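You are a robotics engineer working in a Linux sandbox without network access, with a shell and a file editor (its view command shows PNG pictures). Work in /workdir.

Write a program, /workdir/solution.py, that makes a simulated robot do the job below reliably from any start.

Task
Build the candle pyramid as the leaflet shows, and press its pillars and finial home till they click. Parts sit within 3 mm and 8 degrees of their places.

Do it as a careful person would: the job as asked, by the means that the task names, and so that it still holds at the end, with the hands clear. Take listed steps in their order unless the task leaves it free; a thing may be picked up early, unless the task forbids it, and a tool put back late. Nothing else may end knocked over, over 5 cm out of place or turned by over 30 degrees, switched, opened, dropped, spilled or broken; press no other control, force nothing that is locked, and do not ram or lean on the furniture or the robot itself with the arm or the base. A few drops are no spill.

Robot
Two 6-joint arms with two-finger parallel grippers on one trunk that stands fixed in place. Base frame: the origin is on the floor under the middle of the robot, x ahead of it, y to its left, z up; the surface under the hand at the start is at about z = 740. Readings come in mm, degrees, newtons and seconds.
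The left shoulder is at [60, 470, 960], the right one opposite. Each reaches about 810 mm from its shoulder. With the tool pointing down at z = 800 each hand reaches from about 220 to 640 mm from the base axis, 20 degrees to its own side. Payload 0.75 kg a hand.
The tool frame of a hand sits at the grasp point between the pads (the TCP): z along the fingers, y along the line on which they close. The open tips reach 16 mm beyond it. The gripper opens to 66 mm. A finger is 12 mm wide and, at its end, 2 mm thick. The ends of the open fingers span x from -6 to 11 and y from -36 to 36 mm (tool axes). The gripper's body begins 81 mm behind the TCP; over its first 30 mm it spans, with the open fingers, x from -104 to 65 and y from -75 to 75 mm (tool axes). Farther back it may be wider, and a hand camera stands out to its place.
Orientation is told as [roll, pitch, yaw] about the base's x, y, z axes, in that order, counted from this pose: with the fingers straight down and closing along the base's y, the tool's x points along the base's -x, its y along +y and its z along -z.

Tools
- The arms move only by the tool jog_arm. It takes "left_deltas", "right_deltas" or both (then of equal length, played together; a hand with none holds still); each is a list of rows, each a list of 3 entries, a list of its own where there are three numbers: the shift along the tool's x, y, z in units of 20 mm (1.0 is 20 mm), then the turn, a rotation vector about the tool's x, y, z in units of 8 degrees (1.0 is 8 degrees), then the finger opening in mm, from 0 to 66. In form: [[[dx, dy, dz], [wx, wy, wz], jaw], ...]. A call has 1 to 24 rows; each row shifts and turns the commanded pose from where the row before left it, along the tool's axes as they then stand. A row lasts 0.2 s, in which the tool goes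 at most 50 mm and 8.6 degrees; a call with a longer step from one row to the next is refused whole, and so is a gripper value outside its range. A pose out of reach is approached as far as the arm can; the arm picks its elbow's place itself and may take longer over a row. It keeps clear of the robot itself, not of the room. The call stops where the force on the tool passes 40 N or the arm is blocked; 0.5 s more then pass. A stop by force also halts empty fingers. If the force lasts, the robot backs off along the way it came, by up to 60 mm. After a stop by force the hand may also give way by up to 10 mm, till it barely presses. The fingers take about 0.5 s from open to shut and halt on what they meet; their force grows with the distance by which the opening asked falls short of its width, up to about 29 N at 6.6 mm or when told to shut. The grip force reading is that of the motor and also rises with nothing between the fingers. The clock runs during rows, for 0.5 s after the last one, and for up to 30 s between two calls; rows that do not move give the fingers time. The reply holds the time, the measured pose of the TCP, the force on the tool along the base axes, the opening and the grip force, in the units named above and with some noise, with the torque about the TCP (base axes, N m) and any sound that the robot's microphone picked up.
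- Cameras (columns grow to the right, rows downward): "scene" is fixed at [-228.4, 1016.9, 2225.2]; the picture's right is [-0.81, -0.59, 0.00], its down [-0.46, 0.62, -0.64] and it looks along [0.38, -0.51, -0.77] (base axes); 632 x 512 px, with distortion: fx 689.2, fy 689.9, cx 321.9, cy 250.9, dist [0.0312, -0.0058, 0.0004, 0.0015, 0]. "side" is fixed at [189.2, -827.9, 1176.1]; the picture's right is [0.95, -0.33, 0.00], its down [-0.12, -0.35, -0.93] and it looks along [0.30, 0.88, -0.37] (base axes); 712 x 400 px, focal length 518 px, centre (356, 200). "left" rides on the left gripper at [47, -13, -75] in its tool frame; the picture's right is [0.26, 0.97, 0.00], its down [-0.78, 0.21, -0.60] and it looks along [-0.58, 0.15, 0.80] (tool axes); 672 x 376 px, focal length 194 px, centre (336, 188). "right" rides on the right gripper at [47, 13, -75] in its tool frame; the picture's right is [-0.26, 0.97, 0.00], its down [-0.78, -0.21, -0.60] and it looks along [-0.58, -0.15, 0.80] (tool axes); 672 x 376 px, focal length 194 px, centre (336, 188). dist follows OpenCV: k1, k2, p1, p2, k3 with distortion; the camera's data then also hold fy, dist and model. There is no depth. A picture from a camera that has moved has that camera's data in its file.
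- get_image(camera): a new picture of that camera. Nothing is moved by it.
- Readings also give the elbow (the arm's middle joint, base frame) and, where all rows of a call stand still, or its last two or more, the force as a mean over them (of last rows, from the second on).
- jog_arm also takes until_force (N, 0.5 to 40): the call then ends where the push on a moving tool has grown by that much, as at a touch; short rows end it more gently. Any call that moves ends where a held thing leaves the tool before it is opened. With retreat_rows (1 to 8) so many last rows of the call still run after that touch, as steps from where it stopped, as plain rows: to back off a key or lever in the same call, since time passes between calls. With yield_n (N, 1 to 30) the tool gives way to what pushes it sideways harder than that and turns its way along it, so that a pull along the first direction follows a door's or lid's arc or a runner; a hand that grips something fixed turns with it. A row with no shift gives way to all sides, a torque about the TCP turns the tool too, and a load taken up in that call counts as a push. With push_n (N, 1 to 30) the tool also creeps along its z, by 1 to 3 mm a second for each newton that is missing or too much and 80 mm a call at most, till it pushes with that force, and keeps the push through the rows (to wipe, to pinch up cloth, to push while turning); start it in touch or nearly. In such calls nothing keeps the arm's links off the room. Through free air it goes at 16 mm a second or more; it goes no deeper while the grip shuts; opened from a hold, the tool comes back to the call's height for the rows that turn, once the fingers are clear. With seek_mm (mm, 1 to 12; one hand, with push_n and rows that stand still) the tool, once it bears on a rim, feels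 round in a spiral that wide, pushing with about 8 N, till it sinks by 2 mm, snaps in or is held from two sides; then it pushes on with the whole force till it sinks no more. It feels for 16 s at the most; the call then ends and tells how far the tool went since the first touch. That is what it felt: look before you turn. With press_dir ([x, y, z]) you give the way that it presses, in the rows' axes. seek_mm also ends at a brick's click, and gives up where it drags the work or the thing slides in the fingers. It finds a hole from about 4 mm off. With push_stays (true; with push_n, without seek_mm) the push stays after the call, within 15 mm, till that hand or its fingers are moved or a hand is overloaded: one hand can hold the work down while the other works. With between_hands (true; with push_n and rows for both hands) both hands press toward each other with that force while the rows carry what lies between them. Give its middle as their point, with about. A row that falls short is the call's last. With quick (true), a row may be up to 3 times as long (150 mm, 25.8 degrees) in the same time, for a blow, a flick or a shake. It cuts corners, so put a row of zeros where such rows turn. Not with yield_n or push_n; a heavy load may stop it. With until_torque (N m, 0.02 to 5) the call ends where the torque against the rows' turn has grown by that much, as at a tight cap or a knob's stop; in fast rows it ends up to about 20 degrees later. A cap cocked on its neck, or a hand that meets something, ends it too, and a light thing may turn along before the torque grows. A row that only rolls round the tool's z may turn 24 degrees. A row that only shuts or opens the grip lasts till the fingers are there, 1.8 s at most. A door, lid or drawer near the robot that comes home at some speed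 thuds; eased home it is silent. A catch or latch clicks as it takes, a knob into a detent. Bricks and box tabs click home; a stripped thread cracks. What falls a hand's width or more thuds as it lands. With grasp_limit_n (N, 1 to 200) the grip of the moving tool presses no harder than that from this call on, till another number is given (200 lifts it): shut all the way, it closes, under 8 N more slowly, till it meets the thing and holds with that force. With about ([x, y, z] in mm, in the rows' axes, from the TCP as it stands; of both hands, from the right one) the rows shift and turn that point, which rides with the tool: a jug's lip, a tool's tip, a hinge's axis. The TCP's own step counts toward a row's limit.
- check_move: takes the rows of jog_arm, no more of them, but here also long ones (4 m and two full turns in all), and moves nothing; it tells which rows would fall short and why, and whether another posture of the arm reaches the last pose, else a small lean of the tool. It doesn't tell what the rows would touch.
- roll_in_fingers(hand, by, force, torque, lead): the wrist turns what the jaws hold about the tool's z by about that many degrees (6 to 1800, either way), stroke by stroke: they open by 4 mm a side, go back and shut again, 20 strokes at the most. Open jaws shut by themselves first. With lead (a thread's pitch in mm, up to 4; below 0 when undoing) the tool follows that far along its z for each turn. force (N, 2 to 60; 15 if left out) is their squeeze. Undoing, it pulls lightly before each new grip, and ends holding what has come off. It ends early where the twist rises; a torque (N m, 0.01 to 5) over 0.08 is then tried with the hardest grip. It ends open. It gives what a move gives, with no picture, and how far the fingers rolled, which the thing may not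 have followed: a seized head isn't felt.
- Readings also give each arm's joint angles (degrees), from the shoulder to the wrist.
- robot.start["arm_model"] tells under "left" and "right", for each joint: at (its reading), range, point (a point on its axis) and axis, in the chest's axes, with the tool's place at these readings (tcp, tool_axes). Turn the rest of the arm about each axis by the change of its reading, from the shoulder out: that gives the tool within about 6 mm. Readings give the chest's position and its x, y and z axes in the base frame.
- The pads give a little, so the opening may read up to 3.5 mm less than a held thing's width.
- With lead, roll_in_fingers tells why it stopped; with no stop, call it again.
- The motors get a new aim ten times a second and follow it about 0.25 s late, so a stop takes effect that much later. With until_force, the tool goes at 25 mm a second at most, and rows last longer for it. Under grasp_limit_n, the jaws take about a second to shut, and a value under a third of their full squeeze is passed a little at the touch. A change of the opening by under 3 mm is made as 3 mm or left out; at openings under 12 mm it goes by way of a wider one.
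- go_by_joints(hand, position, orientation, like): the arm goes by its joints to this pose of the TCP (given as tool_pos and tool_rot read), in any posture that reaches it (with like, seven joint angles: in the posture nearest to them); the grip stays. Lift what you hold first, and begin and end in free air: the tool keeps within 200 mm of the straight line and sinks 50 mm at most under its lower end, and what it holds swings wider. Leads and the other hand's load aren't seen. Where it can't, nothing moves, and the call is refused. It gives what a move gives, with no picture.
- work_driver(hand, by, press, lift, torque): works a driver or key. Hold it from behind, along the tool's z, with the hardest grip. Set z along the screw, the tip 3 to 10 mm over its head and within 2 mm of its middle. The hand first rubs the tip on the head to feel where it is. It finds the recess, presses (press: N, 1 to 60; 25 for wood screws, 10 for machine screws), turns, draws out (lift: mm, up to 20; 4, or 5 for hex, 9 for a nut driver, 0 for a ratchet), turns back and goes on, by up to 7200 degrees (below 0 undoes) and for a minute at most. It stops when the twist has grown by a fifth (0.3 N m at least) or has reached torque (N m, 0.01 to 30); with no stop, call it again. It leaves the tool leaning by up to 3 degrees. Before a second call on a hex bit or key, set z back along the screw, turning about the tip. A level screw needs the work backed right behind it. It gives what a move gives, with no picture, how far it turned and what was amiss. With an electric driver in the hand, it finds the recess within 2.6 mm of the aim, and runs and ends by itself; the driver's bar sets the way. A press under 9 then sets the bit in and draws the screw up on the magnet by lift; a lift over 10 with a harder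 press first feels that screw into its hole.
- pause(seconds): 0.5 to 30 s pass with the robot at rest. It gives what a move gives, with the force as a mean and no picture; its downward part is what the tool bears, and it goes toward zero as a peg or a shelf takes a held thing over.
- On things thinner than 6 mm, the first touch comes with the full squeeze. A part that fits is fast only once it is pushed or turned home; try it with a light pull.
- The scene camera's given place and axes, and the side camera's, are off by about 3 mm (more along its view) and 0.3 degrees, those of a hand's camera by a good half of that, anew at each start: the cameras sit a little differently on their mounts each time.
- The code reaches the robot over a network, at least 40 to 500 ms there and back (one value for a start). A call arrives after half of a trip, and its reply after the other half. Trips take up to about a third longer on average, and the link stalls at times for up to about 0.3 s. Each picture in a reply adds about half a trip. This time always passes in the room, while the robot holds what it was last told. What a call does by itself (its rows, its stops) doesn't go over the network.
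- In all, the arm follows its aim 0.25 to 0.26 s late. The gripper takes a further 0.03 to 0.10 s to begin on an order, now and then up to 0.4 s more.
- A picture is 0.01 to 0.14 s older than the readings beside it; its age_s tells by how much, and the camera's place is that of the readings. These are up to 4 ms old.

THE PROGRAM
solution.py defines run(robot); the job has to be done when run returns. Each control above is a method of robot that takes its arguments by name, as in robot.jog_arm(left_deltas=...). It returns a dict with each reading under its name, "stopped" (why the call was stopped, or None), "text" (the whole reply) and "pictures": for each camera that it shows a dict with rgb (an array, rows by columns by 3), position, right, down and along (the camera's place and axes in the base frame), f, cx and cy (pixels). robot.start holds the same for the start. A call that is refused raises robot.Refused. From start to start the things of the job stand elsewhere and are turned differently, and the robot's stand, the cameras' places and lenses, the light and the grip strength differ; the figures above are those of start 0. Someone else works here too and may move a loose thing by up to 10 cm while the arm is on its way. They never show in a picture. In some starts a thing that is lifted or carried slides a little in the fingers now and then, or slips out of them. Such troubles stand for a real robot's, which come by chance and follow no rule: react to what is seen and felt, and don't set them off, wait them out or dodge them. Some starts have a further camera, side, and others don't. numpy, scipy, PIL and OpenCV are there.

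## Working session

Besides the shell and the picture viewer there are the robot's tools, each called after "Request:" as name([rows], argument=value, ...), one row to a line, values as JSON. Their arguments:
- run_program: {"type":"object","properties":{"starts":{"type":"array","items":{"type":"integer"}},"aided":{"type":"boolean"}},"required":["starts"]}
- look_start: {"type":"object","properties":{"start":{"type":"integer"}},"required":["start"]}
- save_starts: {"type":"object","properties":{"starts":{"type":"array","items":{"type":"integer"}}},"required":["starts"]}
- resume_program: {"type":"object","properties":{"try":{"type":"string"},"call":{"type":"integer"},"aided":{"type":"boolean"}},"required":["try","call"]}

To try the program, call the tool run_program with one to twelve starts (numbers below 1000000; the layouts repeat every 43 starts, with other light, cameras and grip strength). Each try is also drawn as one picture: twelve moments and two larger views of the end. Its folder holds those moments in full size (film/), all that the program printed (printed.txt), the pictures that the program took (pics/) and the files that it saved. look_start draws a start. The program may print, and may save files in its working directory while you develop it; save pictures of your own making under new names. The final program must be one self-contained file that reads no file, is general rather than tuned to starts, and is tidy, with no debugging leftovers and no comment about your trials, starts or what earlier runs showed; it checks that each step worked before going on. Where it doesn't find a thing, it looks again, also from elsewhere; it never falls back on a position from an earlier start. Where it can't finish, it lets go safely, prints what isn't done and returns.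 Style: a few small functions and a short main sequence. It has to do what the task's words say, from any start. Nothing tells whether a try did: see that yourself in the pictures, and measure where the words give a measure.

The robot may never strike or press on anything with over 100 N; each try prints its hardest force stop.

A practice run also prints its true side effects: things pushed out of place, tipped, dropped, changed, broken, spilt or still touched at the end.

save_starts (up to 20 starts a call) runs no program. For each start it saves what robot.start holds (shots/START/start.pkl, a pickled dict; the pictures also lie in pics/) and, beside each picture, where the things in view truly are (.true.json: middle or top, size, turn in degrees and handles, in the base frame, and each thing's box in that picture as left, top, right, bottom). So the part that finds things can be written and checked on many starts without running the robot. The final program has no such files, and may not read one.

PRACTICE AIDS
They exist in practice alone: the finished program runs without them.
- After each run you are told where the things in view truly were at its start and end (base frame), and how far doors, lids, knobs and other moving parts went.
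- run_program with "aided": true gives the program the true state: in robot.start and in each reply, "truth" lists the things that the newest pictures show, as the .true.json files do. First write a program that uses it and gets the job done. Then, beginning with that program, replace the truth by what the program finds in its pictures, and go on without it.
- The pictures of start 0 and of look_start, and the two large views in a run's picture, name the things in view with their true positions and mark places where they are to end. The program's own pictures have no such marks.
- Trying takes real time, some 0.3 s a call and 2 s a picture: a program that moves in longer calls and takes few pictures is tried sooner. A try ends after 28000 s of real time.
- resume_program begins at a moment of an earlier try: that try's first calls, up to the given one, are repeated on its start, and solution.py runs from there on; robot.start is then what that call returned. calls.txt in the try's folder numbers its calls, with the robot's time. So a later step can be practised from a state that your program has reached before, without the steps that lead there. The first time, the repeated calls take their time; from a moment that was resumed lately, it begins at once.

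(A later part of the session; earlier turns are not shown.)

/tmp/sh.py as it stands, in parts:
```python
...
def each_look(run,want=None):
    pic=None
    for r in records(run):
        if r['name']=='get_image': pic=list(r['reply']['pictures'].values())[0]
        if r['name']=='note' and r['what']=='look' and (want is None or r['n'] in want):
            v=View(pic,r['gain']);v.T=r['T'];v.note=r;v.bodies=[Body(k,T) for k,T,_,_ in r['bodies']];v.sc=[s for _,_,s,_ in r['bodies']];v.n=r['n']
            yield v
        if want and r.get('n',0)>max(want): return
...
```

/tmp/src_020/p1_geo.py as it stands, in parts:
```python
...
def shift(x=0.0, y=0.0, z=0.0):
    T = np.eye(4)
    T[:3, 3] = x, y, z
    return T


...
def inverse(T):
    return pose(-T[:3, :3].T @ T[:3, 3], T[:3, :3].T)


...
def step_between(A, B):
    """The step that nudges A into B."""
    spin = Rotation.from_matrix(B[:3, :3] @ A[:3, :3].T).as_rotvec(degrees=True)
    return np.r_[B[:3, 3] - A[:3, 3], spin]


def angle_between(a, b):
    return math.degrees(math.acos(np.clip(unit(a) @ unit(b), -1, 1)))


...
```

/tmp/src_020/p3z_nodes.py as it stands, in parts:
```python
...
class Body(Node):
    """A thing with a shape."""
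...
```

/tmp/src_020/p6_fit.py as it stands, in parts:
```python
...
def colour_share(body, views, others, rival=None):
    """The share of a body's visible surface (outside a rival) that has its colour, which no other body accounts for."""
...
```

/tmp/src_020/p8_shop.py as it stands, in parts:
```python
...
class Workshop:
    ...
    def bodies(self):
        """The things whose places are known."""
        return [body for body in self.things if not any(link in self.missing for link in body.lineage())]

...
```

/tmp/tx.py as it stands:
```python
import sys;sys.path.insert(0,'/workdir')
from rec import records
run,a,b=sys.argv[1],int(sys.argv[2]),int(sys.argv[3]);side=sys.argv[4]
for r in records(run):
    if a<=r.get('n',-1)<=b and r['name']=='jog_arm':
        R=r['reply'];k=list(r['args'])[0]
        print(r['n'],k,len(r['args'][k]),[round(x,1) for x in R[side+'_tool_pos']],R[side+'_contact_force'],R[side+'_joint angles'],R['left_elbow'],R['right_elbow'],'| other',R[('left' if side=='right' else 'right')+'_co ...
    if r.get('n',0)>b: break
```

View /workdir/v/a.png

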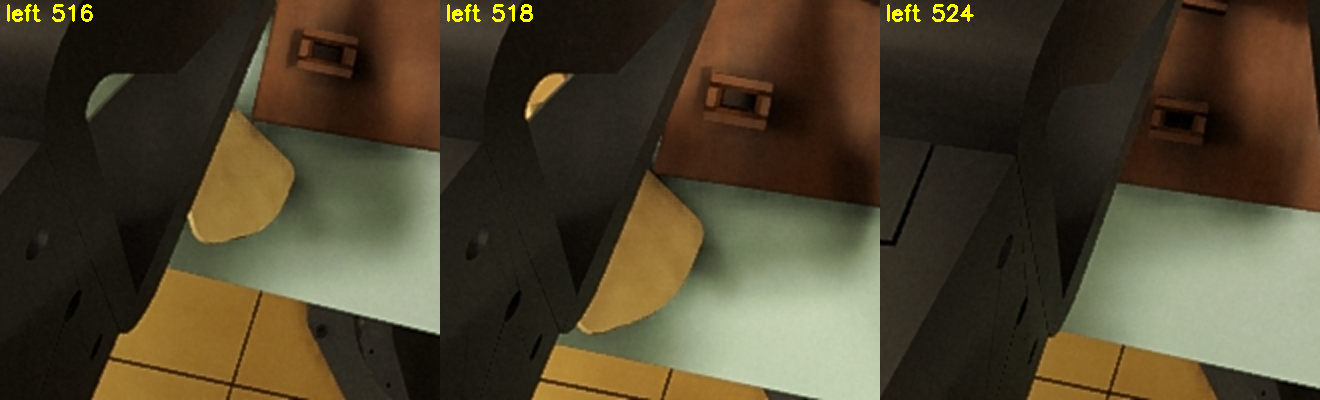

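```bash
cd /workdir; for s in 430 431 432 433 434 435 436 437 438 439 440 441; do echo -n "$s:$(grep -c 'heard:.*snap' runs/020_start$s/out.txt) "; done; echo; for x in "434 640 680" "439 660 712"; do set -- $x; echo "== $1"; W=220 /tmp/lg 020 $1 $2 $3 zzzz | grep -v " held " | cut -c1-200; done
```

```text
430:3 431:2 432:3 433:3 434:2 435:3 436:3 437:3 438:3 439:2 440:2 441:3 
== 434
640 near finial (68, 0.58) [5.07 4.46 -35.83 -1.18 0.19 1.1]
640 twin finial 0.7 0.56 -0.11
642 near finial (77, 0.47) [0.98 -0.93 -16.03 -0.14 0.16 -0.52]
643 close [0.49 -0.61 -0.19 0.12 0.14 0.05]
644 width 14.3 15.6
646 moved? finial 72.0 0.37 -> 0.37 [0.31 0.05 -1.02 -0.11 0.15 0.18]
646 carry 0 [-51. 21. 81. -4. 69. 2.]
648 moved? finial 70.0 0.35 -> 0.35 [-0.42 0.03 0.65 0.04 -0.16 0.74]
649 at [0. 0. 8.] [-0.65 -0.52 0.77 -0.14 -0.02 -0.11] [-1. 0.4 0.9]
650 moved? finial 72.0 0.22 -> 0.25 [-0.11 0.15 0.77 -0.24 0.18 0.08]
651 at [0. 0. 4.] [-0.68 -0.58 2.12 0.11 0.08 -0.16] [0.3 -1.5 1.9]
652 moved? finial 70.0 0.26 -> 0.26 [0.02 0.21 0.32 -0.37 0.26 0.06]
653 at [0. 0. 3.6] [-0.53 0.43 -1.43 0.17 0.1 -0.21] [3.9 -4.6 -0.8]
654 at [0. 0. 3.2] [0.77 -0.66 0.61 -0.15 -0.16 0.18] [0.2 -0.6 -1.3]
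655 at [0. 0. 3.2] [-1.45 0.39 -0.36 0.13 0.31 -0.04] [1.9 -2.7 0.6]
656 at [0. 0. 3.2] [0.52 -0.26 0.22 -0.01 -0.17 -0.11] [0.3 -0.6 -0.2]
657 at [0. 0. -4.] [-0.21 -0.28 0.35 -0.3 -0.13 -0.03] [0.6 -0.9 1.7]
658 at [0. 0. -11.5] [0.95 -1.66 5.57 -0.7 -0.43 -0.09] [1. -0.8 8.5]
661 moved? finial 69.0 0.37 -> 0.37 [-0.18 0.27 0.13 0.62 0.72 -0.75]
661 left (68, 0.36) True
661 SITS finial [-0.07 -0.04 1.65 0.24]
661 STEP the click of finial 1
661 PRESS finial left 0.56 [0. -0. -1.] [-51. 27. 69. -3. 84. 3.]
663 doubted ('finial', 55, 0.11)
663 near finial (55, 0.10) [1.47 0.77 -35.72 0.11 0.02 0.]
663 moved? base 1259.0 0.41 -> 0.41 [-0.07 0.12 0. 0. -0. 0.04]
663 moved? hub 897.0 0.4 -> 0.4 [0.03 -0.05 -0.02 -1.01 1.57 -59.92]
663 moved? finial 56.0 0.11 -> 0.22 [-0.73 2.77 -0.3 4.83 1.78 0.04]
663 TROUBLE the click of finial 1 it isn't where it was
665 STEP the click of finial 1
665 PRESS finial left 0.59 [0. -0. -1.] [-51. 26. 69. -3. 84. -24.]
667 doubted ('finial', 55, 0.1)
667 near finial (55, 0.09) [-0.77 -1.1 -35.22 -0.19 -0.16 0.4]
667 moved? base 1370.0 0.42 -> 0.42 [-0.03 -0.07 0. -0. -0. -0.07]
667 moved? hub 976.0 0.43 -> 0.42 [-0.05 -0.02 -0.01 -1.06 1.65 -60.02]
667 moved? finial 55.0 0.1 -> 0.28 [-1.88 1.6 0.34 4.16 0.7 -0.29]
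667 TROUBLE the click of finial 1 it isn't where it was
669 STEP the click of finial 1
669 PRESS finial left 0.64 [0. -0. -1.] [-51. 26. 69. -3. 83. 40.]
671 doubted ('finial', 56, 0.15)
671 near finial (56, 0.15) [-2.08 0.34 -35.79 0.05 -0.3 0.01]
671 moved? base 1347.0 0.41 -> 0.42 [0.08 -0.02 0. -0. -0. -0.03]
671 moved? hub 1018.0 0.4 -> 0.39 [0.04 0.05 0. -1.32 3.25 -119.94]
671 moved? finial 54.0 0.15 -> 0.27 [0.63 2.35 -0.15 4.38 -1.93 0.39]
671 TROUBLE the click of finial 1 it isn't where it was
== 439
660 near finial (83, 0.57) [1.41 -2.83 -14.99 0.36 -0.63 0.1]
661 close [-0.05 1. -0.28 -0.34 -0.04 0.11]
662 width 14.3 15.6
664 moved? finial 73.0 0.32 -> 0.35 [0.09 -0.14 -0.99 0.22 -0.46 -0.07]
664 carry 0 [-55. 39. 51. 9. 80. -38.]
666 moved? finial 70.0 0.33 -> 0.33 [-0.37 -0.4 0.67 0.63 -0.39 -0.59]
667 at [0. 0. 8.] [-0.6 0. -1.18 -0.03 0.33 -0.18] [5.8 -8.2 1.8]
668 moved? finial 69.0 0.28 -> 0.3 [-0.03 0.1 0.64 -0.07 0.53 0.68]
669 at [0. 0. 4.] [-0.96 -0.65 -1.59 0.1 -0.07 0.01] [5.8 -7.6 0.1]
670 moved? finial 71.0 0.27 -> 0.32 [-0.16 -0.35 0.79 0.57 0.17 -0.24]
671 at [0. 0. 3.6] [-1.42 -0.35 -1.52 0.11 0.07 -0.15] [3.7 -3.4 -0.7]
672 at [0. 0. 3.2] [-1.12 -0.53 -0.81 0.02 0.09 -0.18] [-0.6 2.1 -1.]
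673 at [0. 0. 3.2] [-0.02 0.94 1.18 0.01 0.08 -0.1] [-3. 4.3 -1.8]
674 at [0. 0. 3.2] [0.58 0.27 0.48 -0.08 0.11 0.08] [-3.8 4.1 -0.8]
675 at [0. 0. -4.] [0.36 -0.22 -0.09 -0.16 -0.18 -0.01] [4.3 -7. 1.2]
676 at [0. 0. -11.5] [1.53 -1.75 5.12 -0.66 -0.46 -0.15] [2.1 -4. 12.5]
679 moved? finial 71.0 0.32 -> 0.38 [-2.44 -1.31 -0.52 -1.17 2.4 -0.66]
679 left (69, 0.32) True
679 SITS finial [-0.02 0.01 1.89 0.85]
679 STEP the click of finial 1
679 PRESS finial left 2.1 [-0.18 -0.18 -0.97] [-54. 35. 56. 4. 75. -8.]
681 near finial (66, 0.47) [7.13 -6.62 -33.14 -0.07 -0.07 0.13]
683 near finial (72, 0.44) [2.74 -4.1 -15.92 0.13 0.06 0.01]
684 close [-0.23 -0.37 -0.25 -0.02 0.13 0.1]
687 astray [-0.07 0.54 0.79 -0.15 -0.26 0.02]
687 STEP the click of finial 1
687 PRESS finial left 2.29 [-0.09 -0.24 -0.97] [-56. 37. 52. 11. 79. -36.]
689 near finial (63, 0.31) [5.66 -1.58 -39.01 0.33 -0.85 0.48]
689 moved? finial 63.0 0.32 -> 0.39 [-2.44 -1.78 -0.18 -2.68 4.12 -0.33]
691 near finial (70, 0.32) [3.83 -0.58 -18.23 -0.05 0.09 -0.07]
691 moved? finial 72.0 0.32 -> 0.32 [-0.35 -0.35 -0.33 0.45 0.53 -1.39]
692 close [0.68 1.09 2.18 -0.4 0.34 0.02]
693 close [0.14 0.84 1.08 -0.3 0.24 0.03]
694 width 5.9
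695 push 8 bend [-0. 0.99 0.7 -0.19 0.56 0.] force [0.4 1.3 1.4] moved [-3.89 3.19 -13.9 1.87 1.43 -0.07] dq [-0.11 0.89 0.77 -0.14 0.7 0.08] 5.9
699 moved? finial 62.0 0.39 -> 0.36 [0.33 -0.25 0.41 -1.08 -0.15 -0.76]
699 SITS finial [0.03 -0.4 1.01 0.57]
699 TROUBLE the click of finial 1 it didn't click
699 STEP the click of finial 1
699 PRESS finial left 2.14 [-0.25 -0.07 -0.97] [-51. 36. 55. -3. 76. 24.]
701 near finial (67, 0.32) [0.94 -7.41 -36.71 0.69 0.17 0.01]
701 moved? finial 67.0 0.32 -> 0.33 [-0.92 0.49 -0.09 0.48 0.11 -0.64]
703 near finial (74, 0.33) [1.53 -4.1 -12.89 -0.23 -0.05 0.09]
703 moved? base 1433.0 0.42 -> 0.42 [0.04 -0.04 -0. -0. -0. 0.06]
703 moved? finial 75.0 0.34 -> 0.37 [-2.38 1.14 0.02 2.08 1.93 1.31]
704 close [1.21 0.33 0.49 0.16 0.1 0.01]
707 astray [0.04 0.43 0.78 -0.17 -0.26 0.17]
710 doubted ('vane', 27, 0.2)
712 doubted ('spindle', 20, 0.17)
```

```bash
cd /workdir; export OMP_NUM_THREADS=1 OPENBLAS_NUM_THREADS=1; python3 /tmp/sh.py 020 "[(434,661),(434,663),(434,667),(439,679),(439,683),(439,691),(439,699),(439,703)]" "(2.5,(150,330,270,400),4)"; python3 /tmp/tx.py 020_start439 683 708 left | cut -c1-110; grep "\[68[4-7] \|\[70[4-7] " runs/020_start439/out.txt | cut -c1-400
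```

```text
684 left_deltas 3 [411.3, 20.4, 973.8] [0.7, 0.0, 1.7] [53.4, 35.2, 0.0, 55.6, -4.1, 75.1, 7.6] [191.9, 292.0,
685 left_deltas 2 [411.1, 19.8, 974.4] [-0.1, -0.1, 2.0] [53.5, 35.2, 0.0, 55.4, -4.4, 75.2, 7.7] [191.9, 292.
686 left_deltas 2 [411.2, 19.7, 973.9] [2.1, -2.6, 0.7] [53.5, 35.2, 0.0, 55.5, -4.4, 75.0, 7.7] [191.9, 292.0
687 left_deltas 4 [407.2, 26.4, 1017.8] [0.8, -1.6, -1.9] [53.5, 32.6, 0.0, 51.8, -4.5, 80.3, 7.7] [186.0, 300
688 left_deltas 5 [403.2, 22.0, 1013.8] [-0.7, 2.2, -0.1] [56.4, 35.4, 0.0, 47.7, -11.0, 84.4, 35.4] [183.0, 2
690 left_deltas 3 [405.2, 21.0, 993.2] [5.3, -7.8, 1.1] [56.6, 35.2, 0.0, 52.3, -12.0, 79.9, 36.6] [182.0, 285
692 left_deltas 5 [408.2, 19.8, 977.3] [0.4, -0.9, 0.9] [56.3, 35.5, 0.0, 55.0, -11.9, 76.5, 36.8] [183.0, 284
693 left_deltas 2 [408.1, 20.1, 976.1] [-1.2, -0.4, 0.5] [56.3, 35.6, 0.0, 55.0, -11.9, 76.5, 36.8] [184.0, 28
694 left_deltas 2 [408.7, 20.7, 977.8] [-4.3, 5.6, -0.6] [56.3, 35.6, 0.0, 54.7, -12.1, 77.0, 36.7] [184.0, 28
695 left_deltas 5 [404.9, 23.9, 963.9] [0.4, 1.3, 1.4] [56.4, 36.4, 0.0, 55.4, -11.9, 77.7, 36.7] [185.0, 281.
696 left_deltas 2 [404.4, 24.5, 963.7] [-1.0, -0.2, -0.5] [56.4, 36.5, 0.0, 55.4, -11.9, 77.9, 36.7] [185.0, 2
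697 left_deltas 2 [405.2, 24.8, 964.1] [0.8, -0.2, -0.6] [56.4, 36.4, 0.0, 55.4, -12.2, 77.8, 36.8] [185.0, 28
698 left_deltas 3 [397.7, 27.5, 1000.1] [0.6, -0.9, -2.2] [57.0, 34.5, 0.0, 52.1, -12.2, 82.8, 36.6] [179.0, 2
700 left_deltas 9 [408.4, 28.3, 1009.4] [1.5, -4.2, -0.5] [50.6, 33.9, 0.0, 50.9, 3.1, 81.7, -23.8] [197.0, 30
702 left_deltas 3 [407.4, 24.7, 986.6] [-2.9, 3.8, -0.7] [51.1, 34.9, 0.0, 53.3, 2.7, 79.0, -23.6] [199.0, 297
704 left_deltas 3 [408.5, 19.6, 973.9] [0.6, -0.3, 1.3] [51.3, 35.9, 0.0, 54.1, 2.8, 76.9, -23.6] [200.1, 295.
705 left_deltas 2 [408.0, 18.1, 976.1] [0.0, 0.0, 0.8] [51.3, 35.8, 0.0, 53.8, 3.2, 76.9, -23.7] [200.1, 295.0
706 left_deltas 2 [408.0, 18.1, 976.2] [0.0, -0.5, 0.2] [51.3, 35.8, 0.0, 53.8, 3.2, 76.9, -23.7] [200.1, 295.
707 left_deltas 4 [406.8, 26.4, 1018.7] [0.0, -0.7, -1.5] [50.9, 33.5, 0.0, 49.8, 3.1, 82.3, -23.5] [196.2, 30
708 left_deltas 14 [299.2, 504.6, 985.3] [1.8, 0.6, 1.3] [-9.9, -26.3, 0.0, 130.3, 2.2, 67.4, -29.6] [-18.1, 4
[684 1156 5833]   close [-0.23 -0.37 -0.25 -0.02  0.13  0.1 ]
[685 1158 5845] >> stopped in row 2 (left hand): the held thing left the tool; the commanded pose is now the measured one stopped in row 2 (left hand): the held thing left the tool; the commanded pose is now the measured one
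[685 1158 5845] TROUBLE the click of finial 1 stopped in row 2 (left hand): the held thing left the tool; the commanded pose is now the measured one
[687 1161 5861]   astray [-0.07  0.54  0.79 -0.15 -0.26  0.02]
[687 1161 5861] STEP the click of finial 1
[687 1161 5861] PRESS finial left 2.29 [-0.09 -0.24 -0.97] [-56.  37.  52.  11.  79. -36.]
[704 1189 6032]   close [1.21 0.33 0.49 0.16 0.1  0.01]
[705 1191 6056] >> stopped in row 2 (left hand): the held thing left the tool; the commanded pose is now the measured one stopped in row 2 (left hand): the held thing left the tool; the commanded pose is now the measured one
[705 1191 6056] TROUBLE the click of finial 1 stopped in row 2 (left hand): the held thing left the tool; the commanded pose is now the measured one
[707 1194 6078]   astray [ 0.04  0.43  0.78 -0.17 -0.26  0.17]
```

View /workdir/v/a.png

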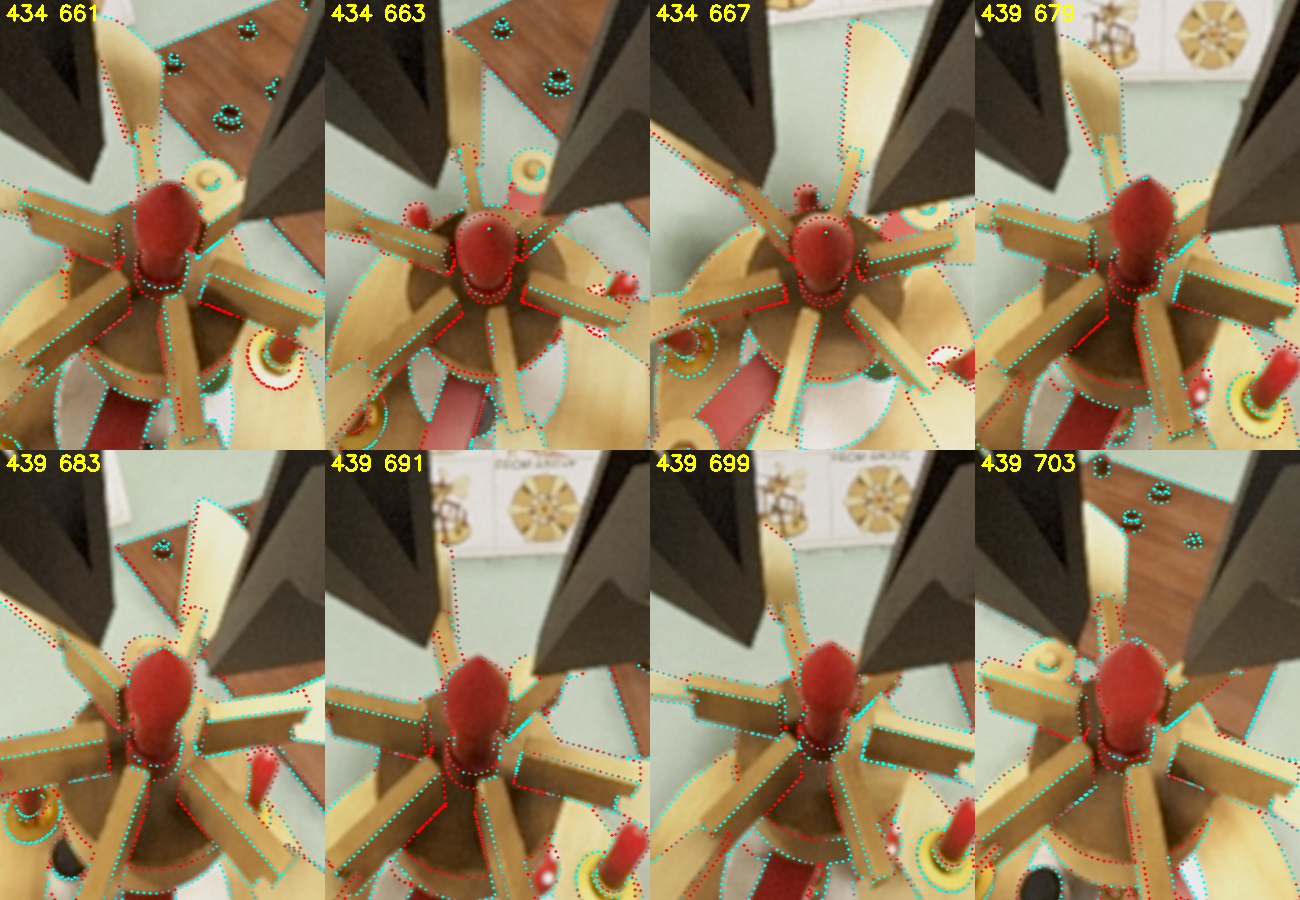

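```bash
cd /workdir; cat src/p3_parts.txt; cat > /tmp/fp.py <<'EOF'
import glob,re,sys
for f in sorted(glob.glob('/workdir/runs/0[12]*/out.txt')):
    run=f.split('/')[-2]
    if run<sys.argv[1]: continue
    on=False;o=[]
    for l in open(f):
        l=re.sub(r'^\[(\d+) \d+ \d+\]\s*','',l.strip());w=l.split()
        if not w: continue
        if w[0]=='STEP': on='finial' in l;click='click' in l;o+=['|'] if on and click else []
        if not on: continue
        if 'heard: snap' in l: o.append('SNAP')
        if click:
            if w[0]=='PRESS': o.append(w[2][0])
            if w[0]=='width': o.append('w'+w[1])
            if w[0]=='push':
                n=[float(x) for x in re.findall(r'-?\d+\.?\d*',l.split('force')[1].split('dq')[0])];o.append('%s:%.0fN/%.1f,%.1f'%(w[1],n[2],(n[3]**2+n[4]**2)**.5,n[5]))
            if w[0]=='TROUBLE': o.append('T:'+('left tool' if 'left the tool' in l else ' '.join(w[6:10])))
    if o: print(run[:3],run.split('start')[1],*o)
EOF
python3 /tmp/fp.py 014 | cut -c1-220
```

```text
CUPS = [(x * 50, y * 60) for x in (1, -1) for y in (1, -1)]
PILLAR_SOCKETS = [(x * 66, 0) for x in (1, -1)]
FIGURE_SOCKETS = [turn("z", 60 + 120 * k) @ shift(31) for k in range(3)]
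SLOTS = [turn("z", 60 * k) @ shift(17.35) for k in range(6)]
BLADE_PITCH = shift(0, 0, 11) @ turn("x", 39.2)
CANDLE_STANDS = [(0, y) for y in (93, 31, -31, -93)]
PILLAR_STANDS = [(79.8~, 92.9~), (80~, -2.3~)]
SPINDLE_STAND = (79.9~, -96.9~)
FIGURE_STANDS = [(-65~, -41.9~), (-155.1~, -41.8~), (-110.1~, -101.9~)]
VANE_STANDS = [shift(-180.3~ + 48 * k, 147.1~, 15.5~) @ turn("z", -90) for k in range(6)]
FINIAL_STAND = (-30.1~, -60.8~)
DISC = 16.8~
PLATE = 22.1~

SOLIDS = {
    "base": rod(HOLE, 0, 11.3, 97.3) + turned(WOOD, (11.3, 97.7), (DISC, 92.8))
    + socket(BRASS, DISC, 29.7~, 10.7~, 4.2~)
    + copies(socket(WOOD, DISC, 29.6~, 10.7~, 4~), [shift(*at) for at in PILLAR_SOCKETS])
    + copies(rod(BRASS, DISC, DISC + 1, 15.5~) + socket(BRASS, DISC, 30.6~, 9.4~, 7.2~), [shift(*at) for at in CUPS]),
    "turntable": rod(BRASS, 0, 18, 3) + rod(WHITE, 18, PLATE, 44) + socket(WOOD, PLATE, 41.6~, 7.6~, 2.9~)
    + copies(socket(WOOD, PLATE, 30.9~, 7.7~, 3.9~), FIGURE_SOCKETS),
    "fir": rod(WOOD, 0, 9, 3.5) + rod(WOOD, 9, 18, 5.5) + turned(GREEN, (18.3~, 12~), (32, 5.9~))
    + turned(GREEN, (31.9~, 10~), (44, 3.9~)) + turned(GREEN, (44.2~, 7.5~), (57, 0.5)),
    "toadstool": rod(WOOD, 0, 9, 3.5) + rod(WHITE, 8.7~, 31, 8~)
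    + turned(RED, (30.2~, 12.4~), (34, 12.5~), (40, 10.3~), (43, 7.7~), (45, 2)),
    "snowman": rod(WOOD, 0, 9, 3.5) + turned(WHITE, (9.1~, 7.3~), (13, 10.8~), (19, 11.2~), (25, 11.1~), (30, 6))
    + turned(WHITE, (29, 5.5), (32, 7.4~), (37, 8.3~), (42.5, 7.5~)) + rod(BLACK, 42, 44.1~, 8.7~) + rod(BLACK, 43, 52.1~, 5.4~),
    "candle": turned(RED, (0, 6.9), (62.8~, 6.9), (69.6~, 1.5)),
    "pillar": rod(WOOD, 0, 14, 4) + rod(WOOD, 13, 25~, 8) + rod(RED, 17, 20.5, 8.2)
    + turned(WOOD, (24, 6.1~), (45, 7.5~), (82, 5.8~))
    + turned(WOOD, (82, 5.7), (91.6~, 7.5~), (113.9~, 8~)) + rod(RED, 106.3~, 109.8~, 8.2)
    + rod(WOOD, 113, 125.4~, 3.9~),
    "spindle": rod(BRASS, 0, 110, 2.6~) + rod(RED, 108~, 120, 7.2~) + rod(RED, 120.1~, 121.7~, 13.8~)
    + turned(BRASS, (121, 3.7), (135, 3.7), (137, 2)),
    "yoke": block(RED, -60, 60, -8~, 8~, 0.9~, 9.8~)
    + copies(socket(WOOD, 0, 10, 11.9~, 4.2~), [shift(*at) for at in PILLAR_SOCKETS]) + socket(WOOD, 0, 10, 12.1~, 3.1~),
    "hub": rod(WOOD, 0, 18.1, 27.1) + rod(WOOD, 18, 28.1, 2.9) + copies(block(HOLE, -5, 5, -2.5, 2.5, 18.9, 19), SLOTS),
    "vane": stack(WOOD, (-15.1, -3.8, 3.8, -1.3, 1.3), (-13, -5, 5, -2.5, 2.5), (0, -5, 5, -2.5, 2.5))
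    + block(WOOD, -5, 24, -2.55, 2.55, 0, 18.8)
    + copies(leaf(BLADE, 1.6, (20.9, 6.3), (78.9, 20.5), (83.3, 18.5), (88.3, 8.5), (90, 3)), [BLADE_PITCH]),
    "finial": rod(HOLE, -0.05, 0, 3.1) + rod(RED, 0, 7.9, 7.3) + rod(RED, 7, 28, 5.35)
    + turned(RED, (23.7, 5.1), (26.7, 7.8), (35.1, 7.8), (45.5, 0.7)),
    "right board": block(BOARD, -182.5~, 111.3~, -131.1~, 127.1~, -8, 0)
    + copies(socket(BOARD, 0, 11.3~, 12.1~, 8.1~), [shift(*at) for at in CANDLE_STANDS])
    + copies(socket(BOARD, 0, 12.9~, 8.9~, 4.5), [shift(*at) for at in PILLAR_STANDS])
    + copies(socket(BOARD, 0, 7.2~, 9.1~, 4.6~), [shift(*at) for at in FIGURE_STANDS])
    + rod(BOARD, 0, 23~, 8.1~, SPINDLE_STAND) + socket(BOARD, 0, 15~, 9.3~, 4.5, (-125.7~, 69.5~)),
    "left board": block(BOARD, -207.9~, 86.7~, -90.2~, 168.5~, -8, 0) + socket(BOARD, 0, 9.4~, 12.5~, 8.1~, FINIAL_STAND)
    + copies(block(BOARD, -9~, 9~, -6.8~, 6.8~, -15.5, -0.4~), VANE_STANDS),
    "leaflet": copies(block(WHITE, 0, 2, -210~, 210~, 0, 297~), [turn("y", 29~)]),
    "pyramid": rod(WOOD, 0, 140, 85) + rod(WOOD, 155, 205, 110),
    "palm": block(BLACK, -32, 32, -79, 79, -115, -77) + block(BLACK, 20, 69, -40, 40, -115, -68)
    + stack(BLACK, (-138, -80, -66, -29, 29), (-118, -116, -30, -29, 29), (-92, -105, -96, -29, 29))
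    + block(BLACK, -70, 0, -29, 29, -140, -105) + block(BLACK, -42, 42, -48, 48, -245, -111),
    "finger": stack(BLACK, (-37, -19.4~, 19.2~, 4.7~, 27~), (-10, -9.4~, 14.5~, 2~, 15.5~), (15.6~, -0.3~, 9.2~, -0.6~, 1.3~))
    + stack(BLACK, (-75, -23, 24, 8, 24), (-56, -25, 21, 6.3, 24), (-37, -19.6, 19, 5, 24))
    + copies(rod(BLACK, 4, 24.8~, 9~), [shift(19.1~, 0, -48.6~) @ turn("x", -90)]),
}
015 260 | l SNAP T:left tool | l T:left tool | l T:left tool
015 269 | l T:it isn't where it | l T:left tool | N T:no grip would do
015 276 | r w5.3 8:-0N/7.3,-18.9 T:it didn't click | r SNAP w6.2 8:16N/2.7,-1.3 14:20N/3.1,-2.3 20:26N/2.9,-2.5 25:27N/3.1,-2.5 30:38N/2.1,-2.9 T:stopped in row 4
015 285 | r SNAP T:left tool | r w6.1 8:13N/2.8,-1.8 14:22N/2.2,-2.3 20:29N/1.8,-2.5 25:35N/1.2,-2.8 T:stopped in row 4 | r T:left tool
015 293 | l SNAP w5.4 8:12N/2.6,-2.5 14:24N/1.6,-3.3 20:31N/1.4,-3.6 25:38N/1.5,-3.7 T:stopped in row 2
018 309 |
018 326 | l SNAP w6.6
019 389 | l w5.1 8:12N/3.2,-2.9 SNAP T:left tool
019 396 SNAP
019 398 | l SNAP w6.3 T:left tool
019 401 | l T:it isn't where it | l w4.8 8:13N/2.8,-2.9 14:23N/1.5,-4.3 20:31N/1.0,-4.6 25:33N/1.9,-4.8 SNAP 30:36N/2.3,-5.5 T:left tool
019 414 | r w5.6 8:1N/5.1,-15.9 T:it didn't click | r w13.7 8:15N/2.3,-0.7 14:19N/3.0,-0.7 20:32N/2.7,-1.0 25:31N/4.1,-1.4 30:38N/3.9,-1.5 SNAP 34:30N/6.0,-18.8
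019 417 SNAP
019 422 | l SNAP T:left tool
019 428 | l w5.4 8:11N/2.4,-2.5 SNAP 14:21N/1.7,-4.3 T:left tool
020 430 | l w14.3 8:12N/1.8,-0.6 14:18N/1.4,-2.9 20:20N/2.7,-13.9 T:it didn't click | l w6.5 8:14N/1.1,-0.6 14:18N/1.8,-1.4 SNAP 20:28N/1.1,-3.2
020 432 | l SNAP T:left tool
020 433 | l SNAP T:left tool
020 434 | l T:it isn't where it | l T:it isn't where it | l T:it isn't where it
020 435 | l SNAP w7.0
020 436 | r T:left tool | r SNAP T:left tool
020 437 SNAP
020 438 | r T:it isn't where it | r w5.0 8:13N/2.0,-2.2 SNAP 14:22N/2.0,-4.0 T:left tool
020 439 | l T:left tool | l w5.9 8:1N/5.0,-13.9 T:it didn't click | l T:left tool
020 441 SNAP
```

```bash
cd /tmp; export OMP_NUM_THREADS=1 OPENBLAS_NUM_THREADS=1; cat > t72.py <<'EOF'
from sh import *
np.set_printoptions(precision=1,suppress=True,linewidth=250)
for v in each_look('020_start433',{534,545,555,565,577,580,588,590,599,638}):
    hub=[b for b in v.bodies if b.kind=='hub'][0];o=[]
    for b,s in zip(v.bodies,v.sc):
        if b.kind=='vane':
            d=min((step_between(np.eye(4),inverse(hub.T@shift(0,0,19)@S)@b.T) for S in SLOTS),key=lambda d:np.linalg.norm(d))
            if np.linalg.norm(d[:3])<10:o.append('%s %.2f'%(d,s[1] if s else -1))
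    print(v.n,round(angle_between(hub.T[:3,2],UP),1),*o)
for run,want in (('020_start434',{661,663,667,671}),('020_start439',{679,683,691,699,703}),('020_start438',{552})):
  for v in each_look(run,want):
    f=[b for b in v.bodies if b.kind=='finial'][0];v.hand=[b for b in v.bodies if 'finger' in b.kind];others=[b for b in v.bodies if b is not f and b not in v.hand]
    print(run,v.n,round(v.sc[v.bodies.index(f)][1],2),[round(colour_share(Body('finial',shift(*d)@f.T),[v],others),2) for d in ((0,0,0),(3,0,0),(0,6,0),(20,0,0),(0,-20,0))])
EOF
python3 t72.py; cat /workdir/dev18.py | head -40
```

```text
534 1.4 [ 0.7 -0.2  0.2  0.2  1.3 -0.3] 0.45 [-0.1  0.2  0.5  1.5  1.6 -0.8] 0.34 [ 0.6 -0.2 -0.1 -0.9  2.3 -0.6] 0.45 [-0.   0.1  0.5  1.5  2.2 -0.4] 0.49 [ 0.7  0.  -0.5  0.4  1.3 -0.3] 0.43
545 0.9 [ 0.7 -0.1  0.2  0.2  1.4 -0.3] 0.43 [ 0.3  0.3  0.3  2.3  1.5 -0.5] 0.40 [ 0.7 -0.2 -0.1 -0.7  2.3 -0.6] 0.33 [ 0.1  0.2  0.4  1.4  2.1 -0.5] 0.31 [ 0.7 -0.1 -0.4  0.1  1.3 -0.3] 0.42
555 1.5 [ 0.7 -0.2  0.1  0.2  1.4 -0.3] 0.33 [ 0.3  0.1  0.4  2.3  1.6 -0.4] 0.18 [ 0.7 -0.2 -0.1 -0.5  2.4 -0.6] 0.53 [ 0.1  0.2  0.5  1.4  2.1 -0.4] 0.46 [ 0.7 -0.1 -0.2  0.1  1.5 -0.3] 0.38
565 2.1 [ 0.7 -0.1  0.1  0.2  1.4 -0.3] 0.54 [ 0.4  0.1  0.2  2.1  1.7 -0.2] 0.64 [ 0.7 -0.1 -0.1 -0.6  2.4 -0.6] 0.33 [ 0.1  0.1  0.6  1.3  2.5 -0.3] 0.58 [ 0.7 -0.1 -0.2  0.   1.4 -0.3] 0.41
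577 1.7 [ 0.7 -0.1  0.2  0.1  1.5 -0.3] 0.58 [ 0.4  0.1  0.3  1.8  1.8 -0.2] 0.44 [ 0.7 -0.1  0.  -0.4  2.5 -0.6] 0.51 [ 0.2  0.1  0.5  1.3  2.4 -0.3] 0.64 [ 0.8 -0.1 -0.2  0.2  1.5 -0.3] 0.57
580 1.5 [ 0.7 -0.1  0.2  0.2  1.5 -0.3] 0.53 [ 0.4  0.1  0.3  1.8  1.9 -0.3] 0.41 [ 0.7 -0.1 -0.  -0.6  2.5 -0.6] 0.48 [ 0.2  0.1  0.5  1.3  2.5 -0.3] 0.44 [ 0.8 -0.1 -0.3  0.3  1.5 -0.3] 0.28
588 1.3 [ 0.7 -0.1  0.2  0.2  1.4 -0.3] 0.62 [ 0.5  0.2  0.3  1.7  1.9 -0.4] 0.40 [ 0.7 -0.2 -0.1 -0.7  2.5 -0.5] 0.38 [ 0.2  0.1  0.5  1.3  2.5 -0.2] 0.38 [ 1.7  0.1 -0.7  2.8  2.1 -0.7] 0.33
590 1.0 [ 0.7 -0.1  0.2  0.2  1.4 -0.3] 0.52 [ 0.5  0.2  0.4  1.7  1.9 -0.3] 0.60 [ 0.7 -0.2 -0.  -0.7  2.5 -0.5] 0.43 [ 0.2  0.1  0.5  1.3  2.5 -0.2] 0.54 [ 1.2 -0.3 -0.2  1.4  2.7 -0.8] 0.49
599 0.8 [ 0.7 -0.1  0.2  0.2  1.4 -0.3] 0.51 [ 0.5  0.2  0.4  1.8  1.8 -0.3] 0.64 [ 0.6 -0.2  0.  -0.7  2.6 -0.5] 0.49 [ 0.2  0.2  0.5  1.3  2.6 -0.2] 0.59 [ 1.2 -0.4 -0.2  0.7  2.8 -0.8] 0.17
638 0.8 [ 0.7 -0.1  0.2  0.2  1.4 -0.3] 0.64 [ 0.5  0.2  0.4  2.   1.7 -0.4] 0.36 [ 0.6 -0.2 -0.  -0.7  2.6 -0.5] 0.48 [ 0.2  0.2  0.5  1.3  2.5 -0.2] 0.46 [ 1.2 -0.4 -0.2  0.7  2.8 -0.8] 0.11
020_start434 661 0.37 [0.91, 0.74, 0.57, -0.35, -0.56]
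020_start434 663 0.11 [0.96, 0.85, 0.65, -0.16, -0.41]
020_start434 667 0.1 [0.9, 0.84, 0.53, -0.1, -0.38]
020_start434 671 0.15 [0.89, 0.84, 0.75, -0.46, -0.42]
020_start439 679 0.32 [0.89, 0.77, 0.34, -0.03, -0.59]
020_start439 683 0.45 [0.86, 0.71, 0.5, -0.3, -0.52]
020_start439 691 0.32 [0.9, 0.81, 0.44, 0.05, -0.59]
020_start439 699 0.39 [0.88, 0.82, 0.34, -0.04, -0.59]
020_start439 703 0.34 [0.9, 0.73, 0.72, -0.52, -0.08]
020_start438 552 0.17 [0.94, 0.79, 0.49, -0.24, -0.44]
import sys; sys.path.insert(0,'/workdir')
import lib
from lib import *
from rec import Rec
import traceback,time
_step=lib.dev_step
def step(shop,name):
    _step(shop,name)
    if time.time()-DEV['R'].t0>DEV['limit']: raise TimeoutError
lib.G['dev_step']=step
def bench(shop):
    hub=shop.one('hub');shop.one('base').seat=0
    xy=np.mgrid[320:520:10,-160:200:10].reshape(2,-1).T
    P=np.vstack([apply(b.T,b.shape.skin(8)[0]) for b in shop.bodies if b is not hub]);room=cKDTree(P[P[:,2]>BOARD_Z+1,:2]).query(xy)[0]
    F=[floor_heights(shop.bodies,xy+w) for w in 30*(np.array(list(np.ndindex(3,3)))-1)]
    room[(np.ptp(F,axis=0)>0)|~shop.on_table(xy,45)]=0
    k=(np.minimum(room,115)-np.linalg.norm(xy-(360,-40),axis=1)/8).argmax();log('HUB TO',xy[k],room[k])
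    try:
        places=[shift(*xy[k],F[4][k])]
        pick(shop,plan_aside(shop,hub,places),hub);set_down(shop,hub,places)
    except Trouble as t: log('TROUBLE hub',t);recover(shop,t.suspect)
    def nxt(shop):
        V=shop.all('vane');done=sum(v.seat is not None for v in V)
        loose=[v for v in V if v.seat is None]
        if loose: return f'vane {done+1}',fit_part,loose
        f=shop.one('finial')
        if f.seat is None: return 'finial 1',fit_part,[f]
        if not f.clicked: return 'click',press_home,f
    lib.G['next_step']=nxt;lib.G['TRIES']=5;lib.G['turn_rotor']=lambda *a:False
    log('END',lib.build(shop))
def run(robot):
    R=DEV['R']=Rec(robot);start=int(os.getcwd().split('start')[-1])
    DEV['skip']=[];DEV['limit']=52*60
    try:
        shop=Workshop(R);find_things(shop)
        if start>100:
            DEV['skip']=['fir','toadstool','snowman','candle']
            log('END',lib.build(shop) or mend(shop));clear_hands(shop)
        else: bench(shop)
    except Exception: R.pr(traceback.format_exc())
```

```bash
cd /workdir; grep -l "ck" dev*.py; cat dev17.py | head -30; tail -5 runs/020_start439/calls.txt; sed -n 675,682p runs/020_start439/calls.txt; cat src/p1_geo.py | sed -n 1,65p | grep -n "def \|^[A-Z]"
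```

```text
dev0.py
dev16.py
dev17.py
dev18.py
devsol.py
import sys; sys.path.insert(0,'/workdir')
import lib
from lib import *
from rec import Rec
import traceback,time
_step=lib.dev_step
def step(shop,name):
    _step(shop,name)
    if time.time()-DEV['R'].t0>DEV['limit']: raise TimeoutError
lib.G['dev_step']=step
def bench(shop):
    hub=shop.one('hub');shop.one('base').seat=0
    xy=np.mgrid[320:520:10,-160:200:10].reshape(2,-1).T
    P=np.vstack([apply(b.T,b.shape.skin(8)[0]) for b in shop.bodies if b is not hub]);room=cKDTree(P[P[:,2]>BOARD_Z+1,:2]).query(xy)[0]
    F=[floor_heights(shop.bodies,xy+w) for w in 30*(np.array(list(np.ndindex(3,3)))-1)]
    room[(np.ptp(F,axis=0)>0)|~shop.on_table(xy,45)]=0
    k=(np.minimum(room,115)-np.linalg.norm(xy-(360,-40),axis=1)/8).argmax();log('HUB TO',xy[k],room[k])
    try:
        places=[shift(*xy[k],F[4][k])]
        pick(shop,plan_aside(shop,hub,places),hub);set_down(shop,hub,places)
    except Trouble as t: log('TROUBLE hub',t);recover(shop,t.suspect)
    def nxt(shop):
        V=shop.all('vane');done=sum(v.seat is not None for v in V)
        loose=[v for v in V if v.seat is None and (not v.parent or holder(shop,v))]
        if done>=4: return None
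        if loose: return f'vane {done+1}',fit_part,loose
        f=shop.one('finial')
        if f.seat is None: return 'finial 1',fit_part,[f]
        if not f.clicked: return 'click',press_home,f
    lib.G['next_step']=nxt;lib.G['TRIES']=6;lib.G['turn_rotor']=lambda *a:False
717 1217.8 s get_image
718 1220.7 s jog_arm
719 1221.0 s get_image
720 1222.9 s jog_arm
721 1226.4 s jog_arm
675 1141.0 s jog_arm
676 1143.0 s jog_arm
677 1144.4 s jog_arm
678 1146.2 s jog_arm
679 1146.5 s get_image
680 1149.7 s jog_arm
681 1150.0 s get_image
682 1152.6 s jog_arm
3:UP = np.array([0.0, 0.0, 1.0])
4:TABLE_Z = 740.0
5:BOARD_Z = 748.0
8:def unit(v):
12:def shift(x=0.0, y=0.0, z=0.0):
18:def turn(axis, degrees):
28:def pose(position, rotation):
34:def inverse(T):
38:def apply(T, points):
42:def nudged(T, step):
47:def step_between(A, B):
53:def angle_between(a, b):
57:def bearing(v):
61:def tool_pose(x, y, z, heading, tilt):
```

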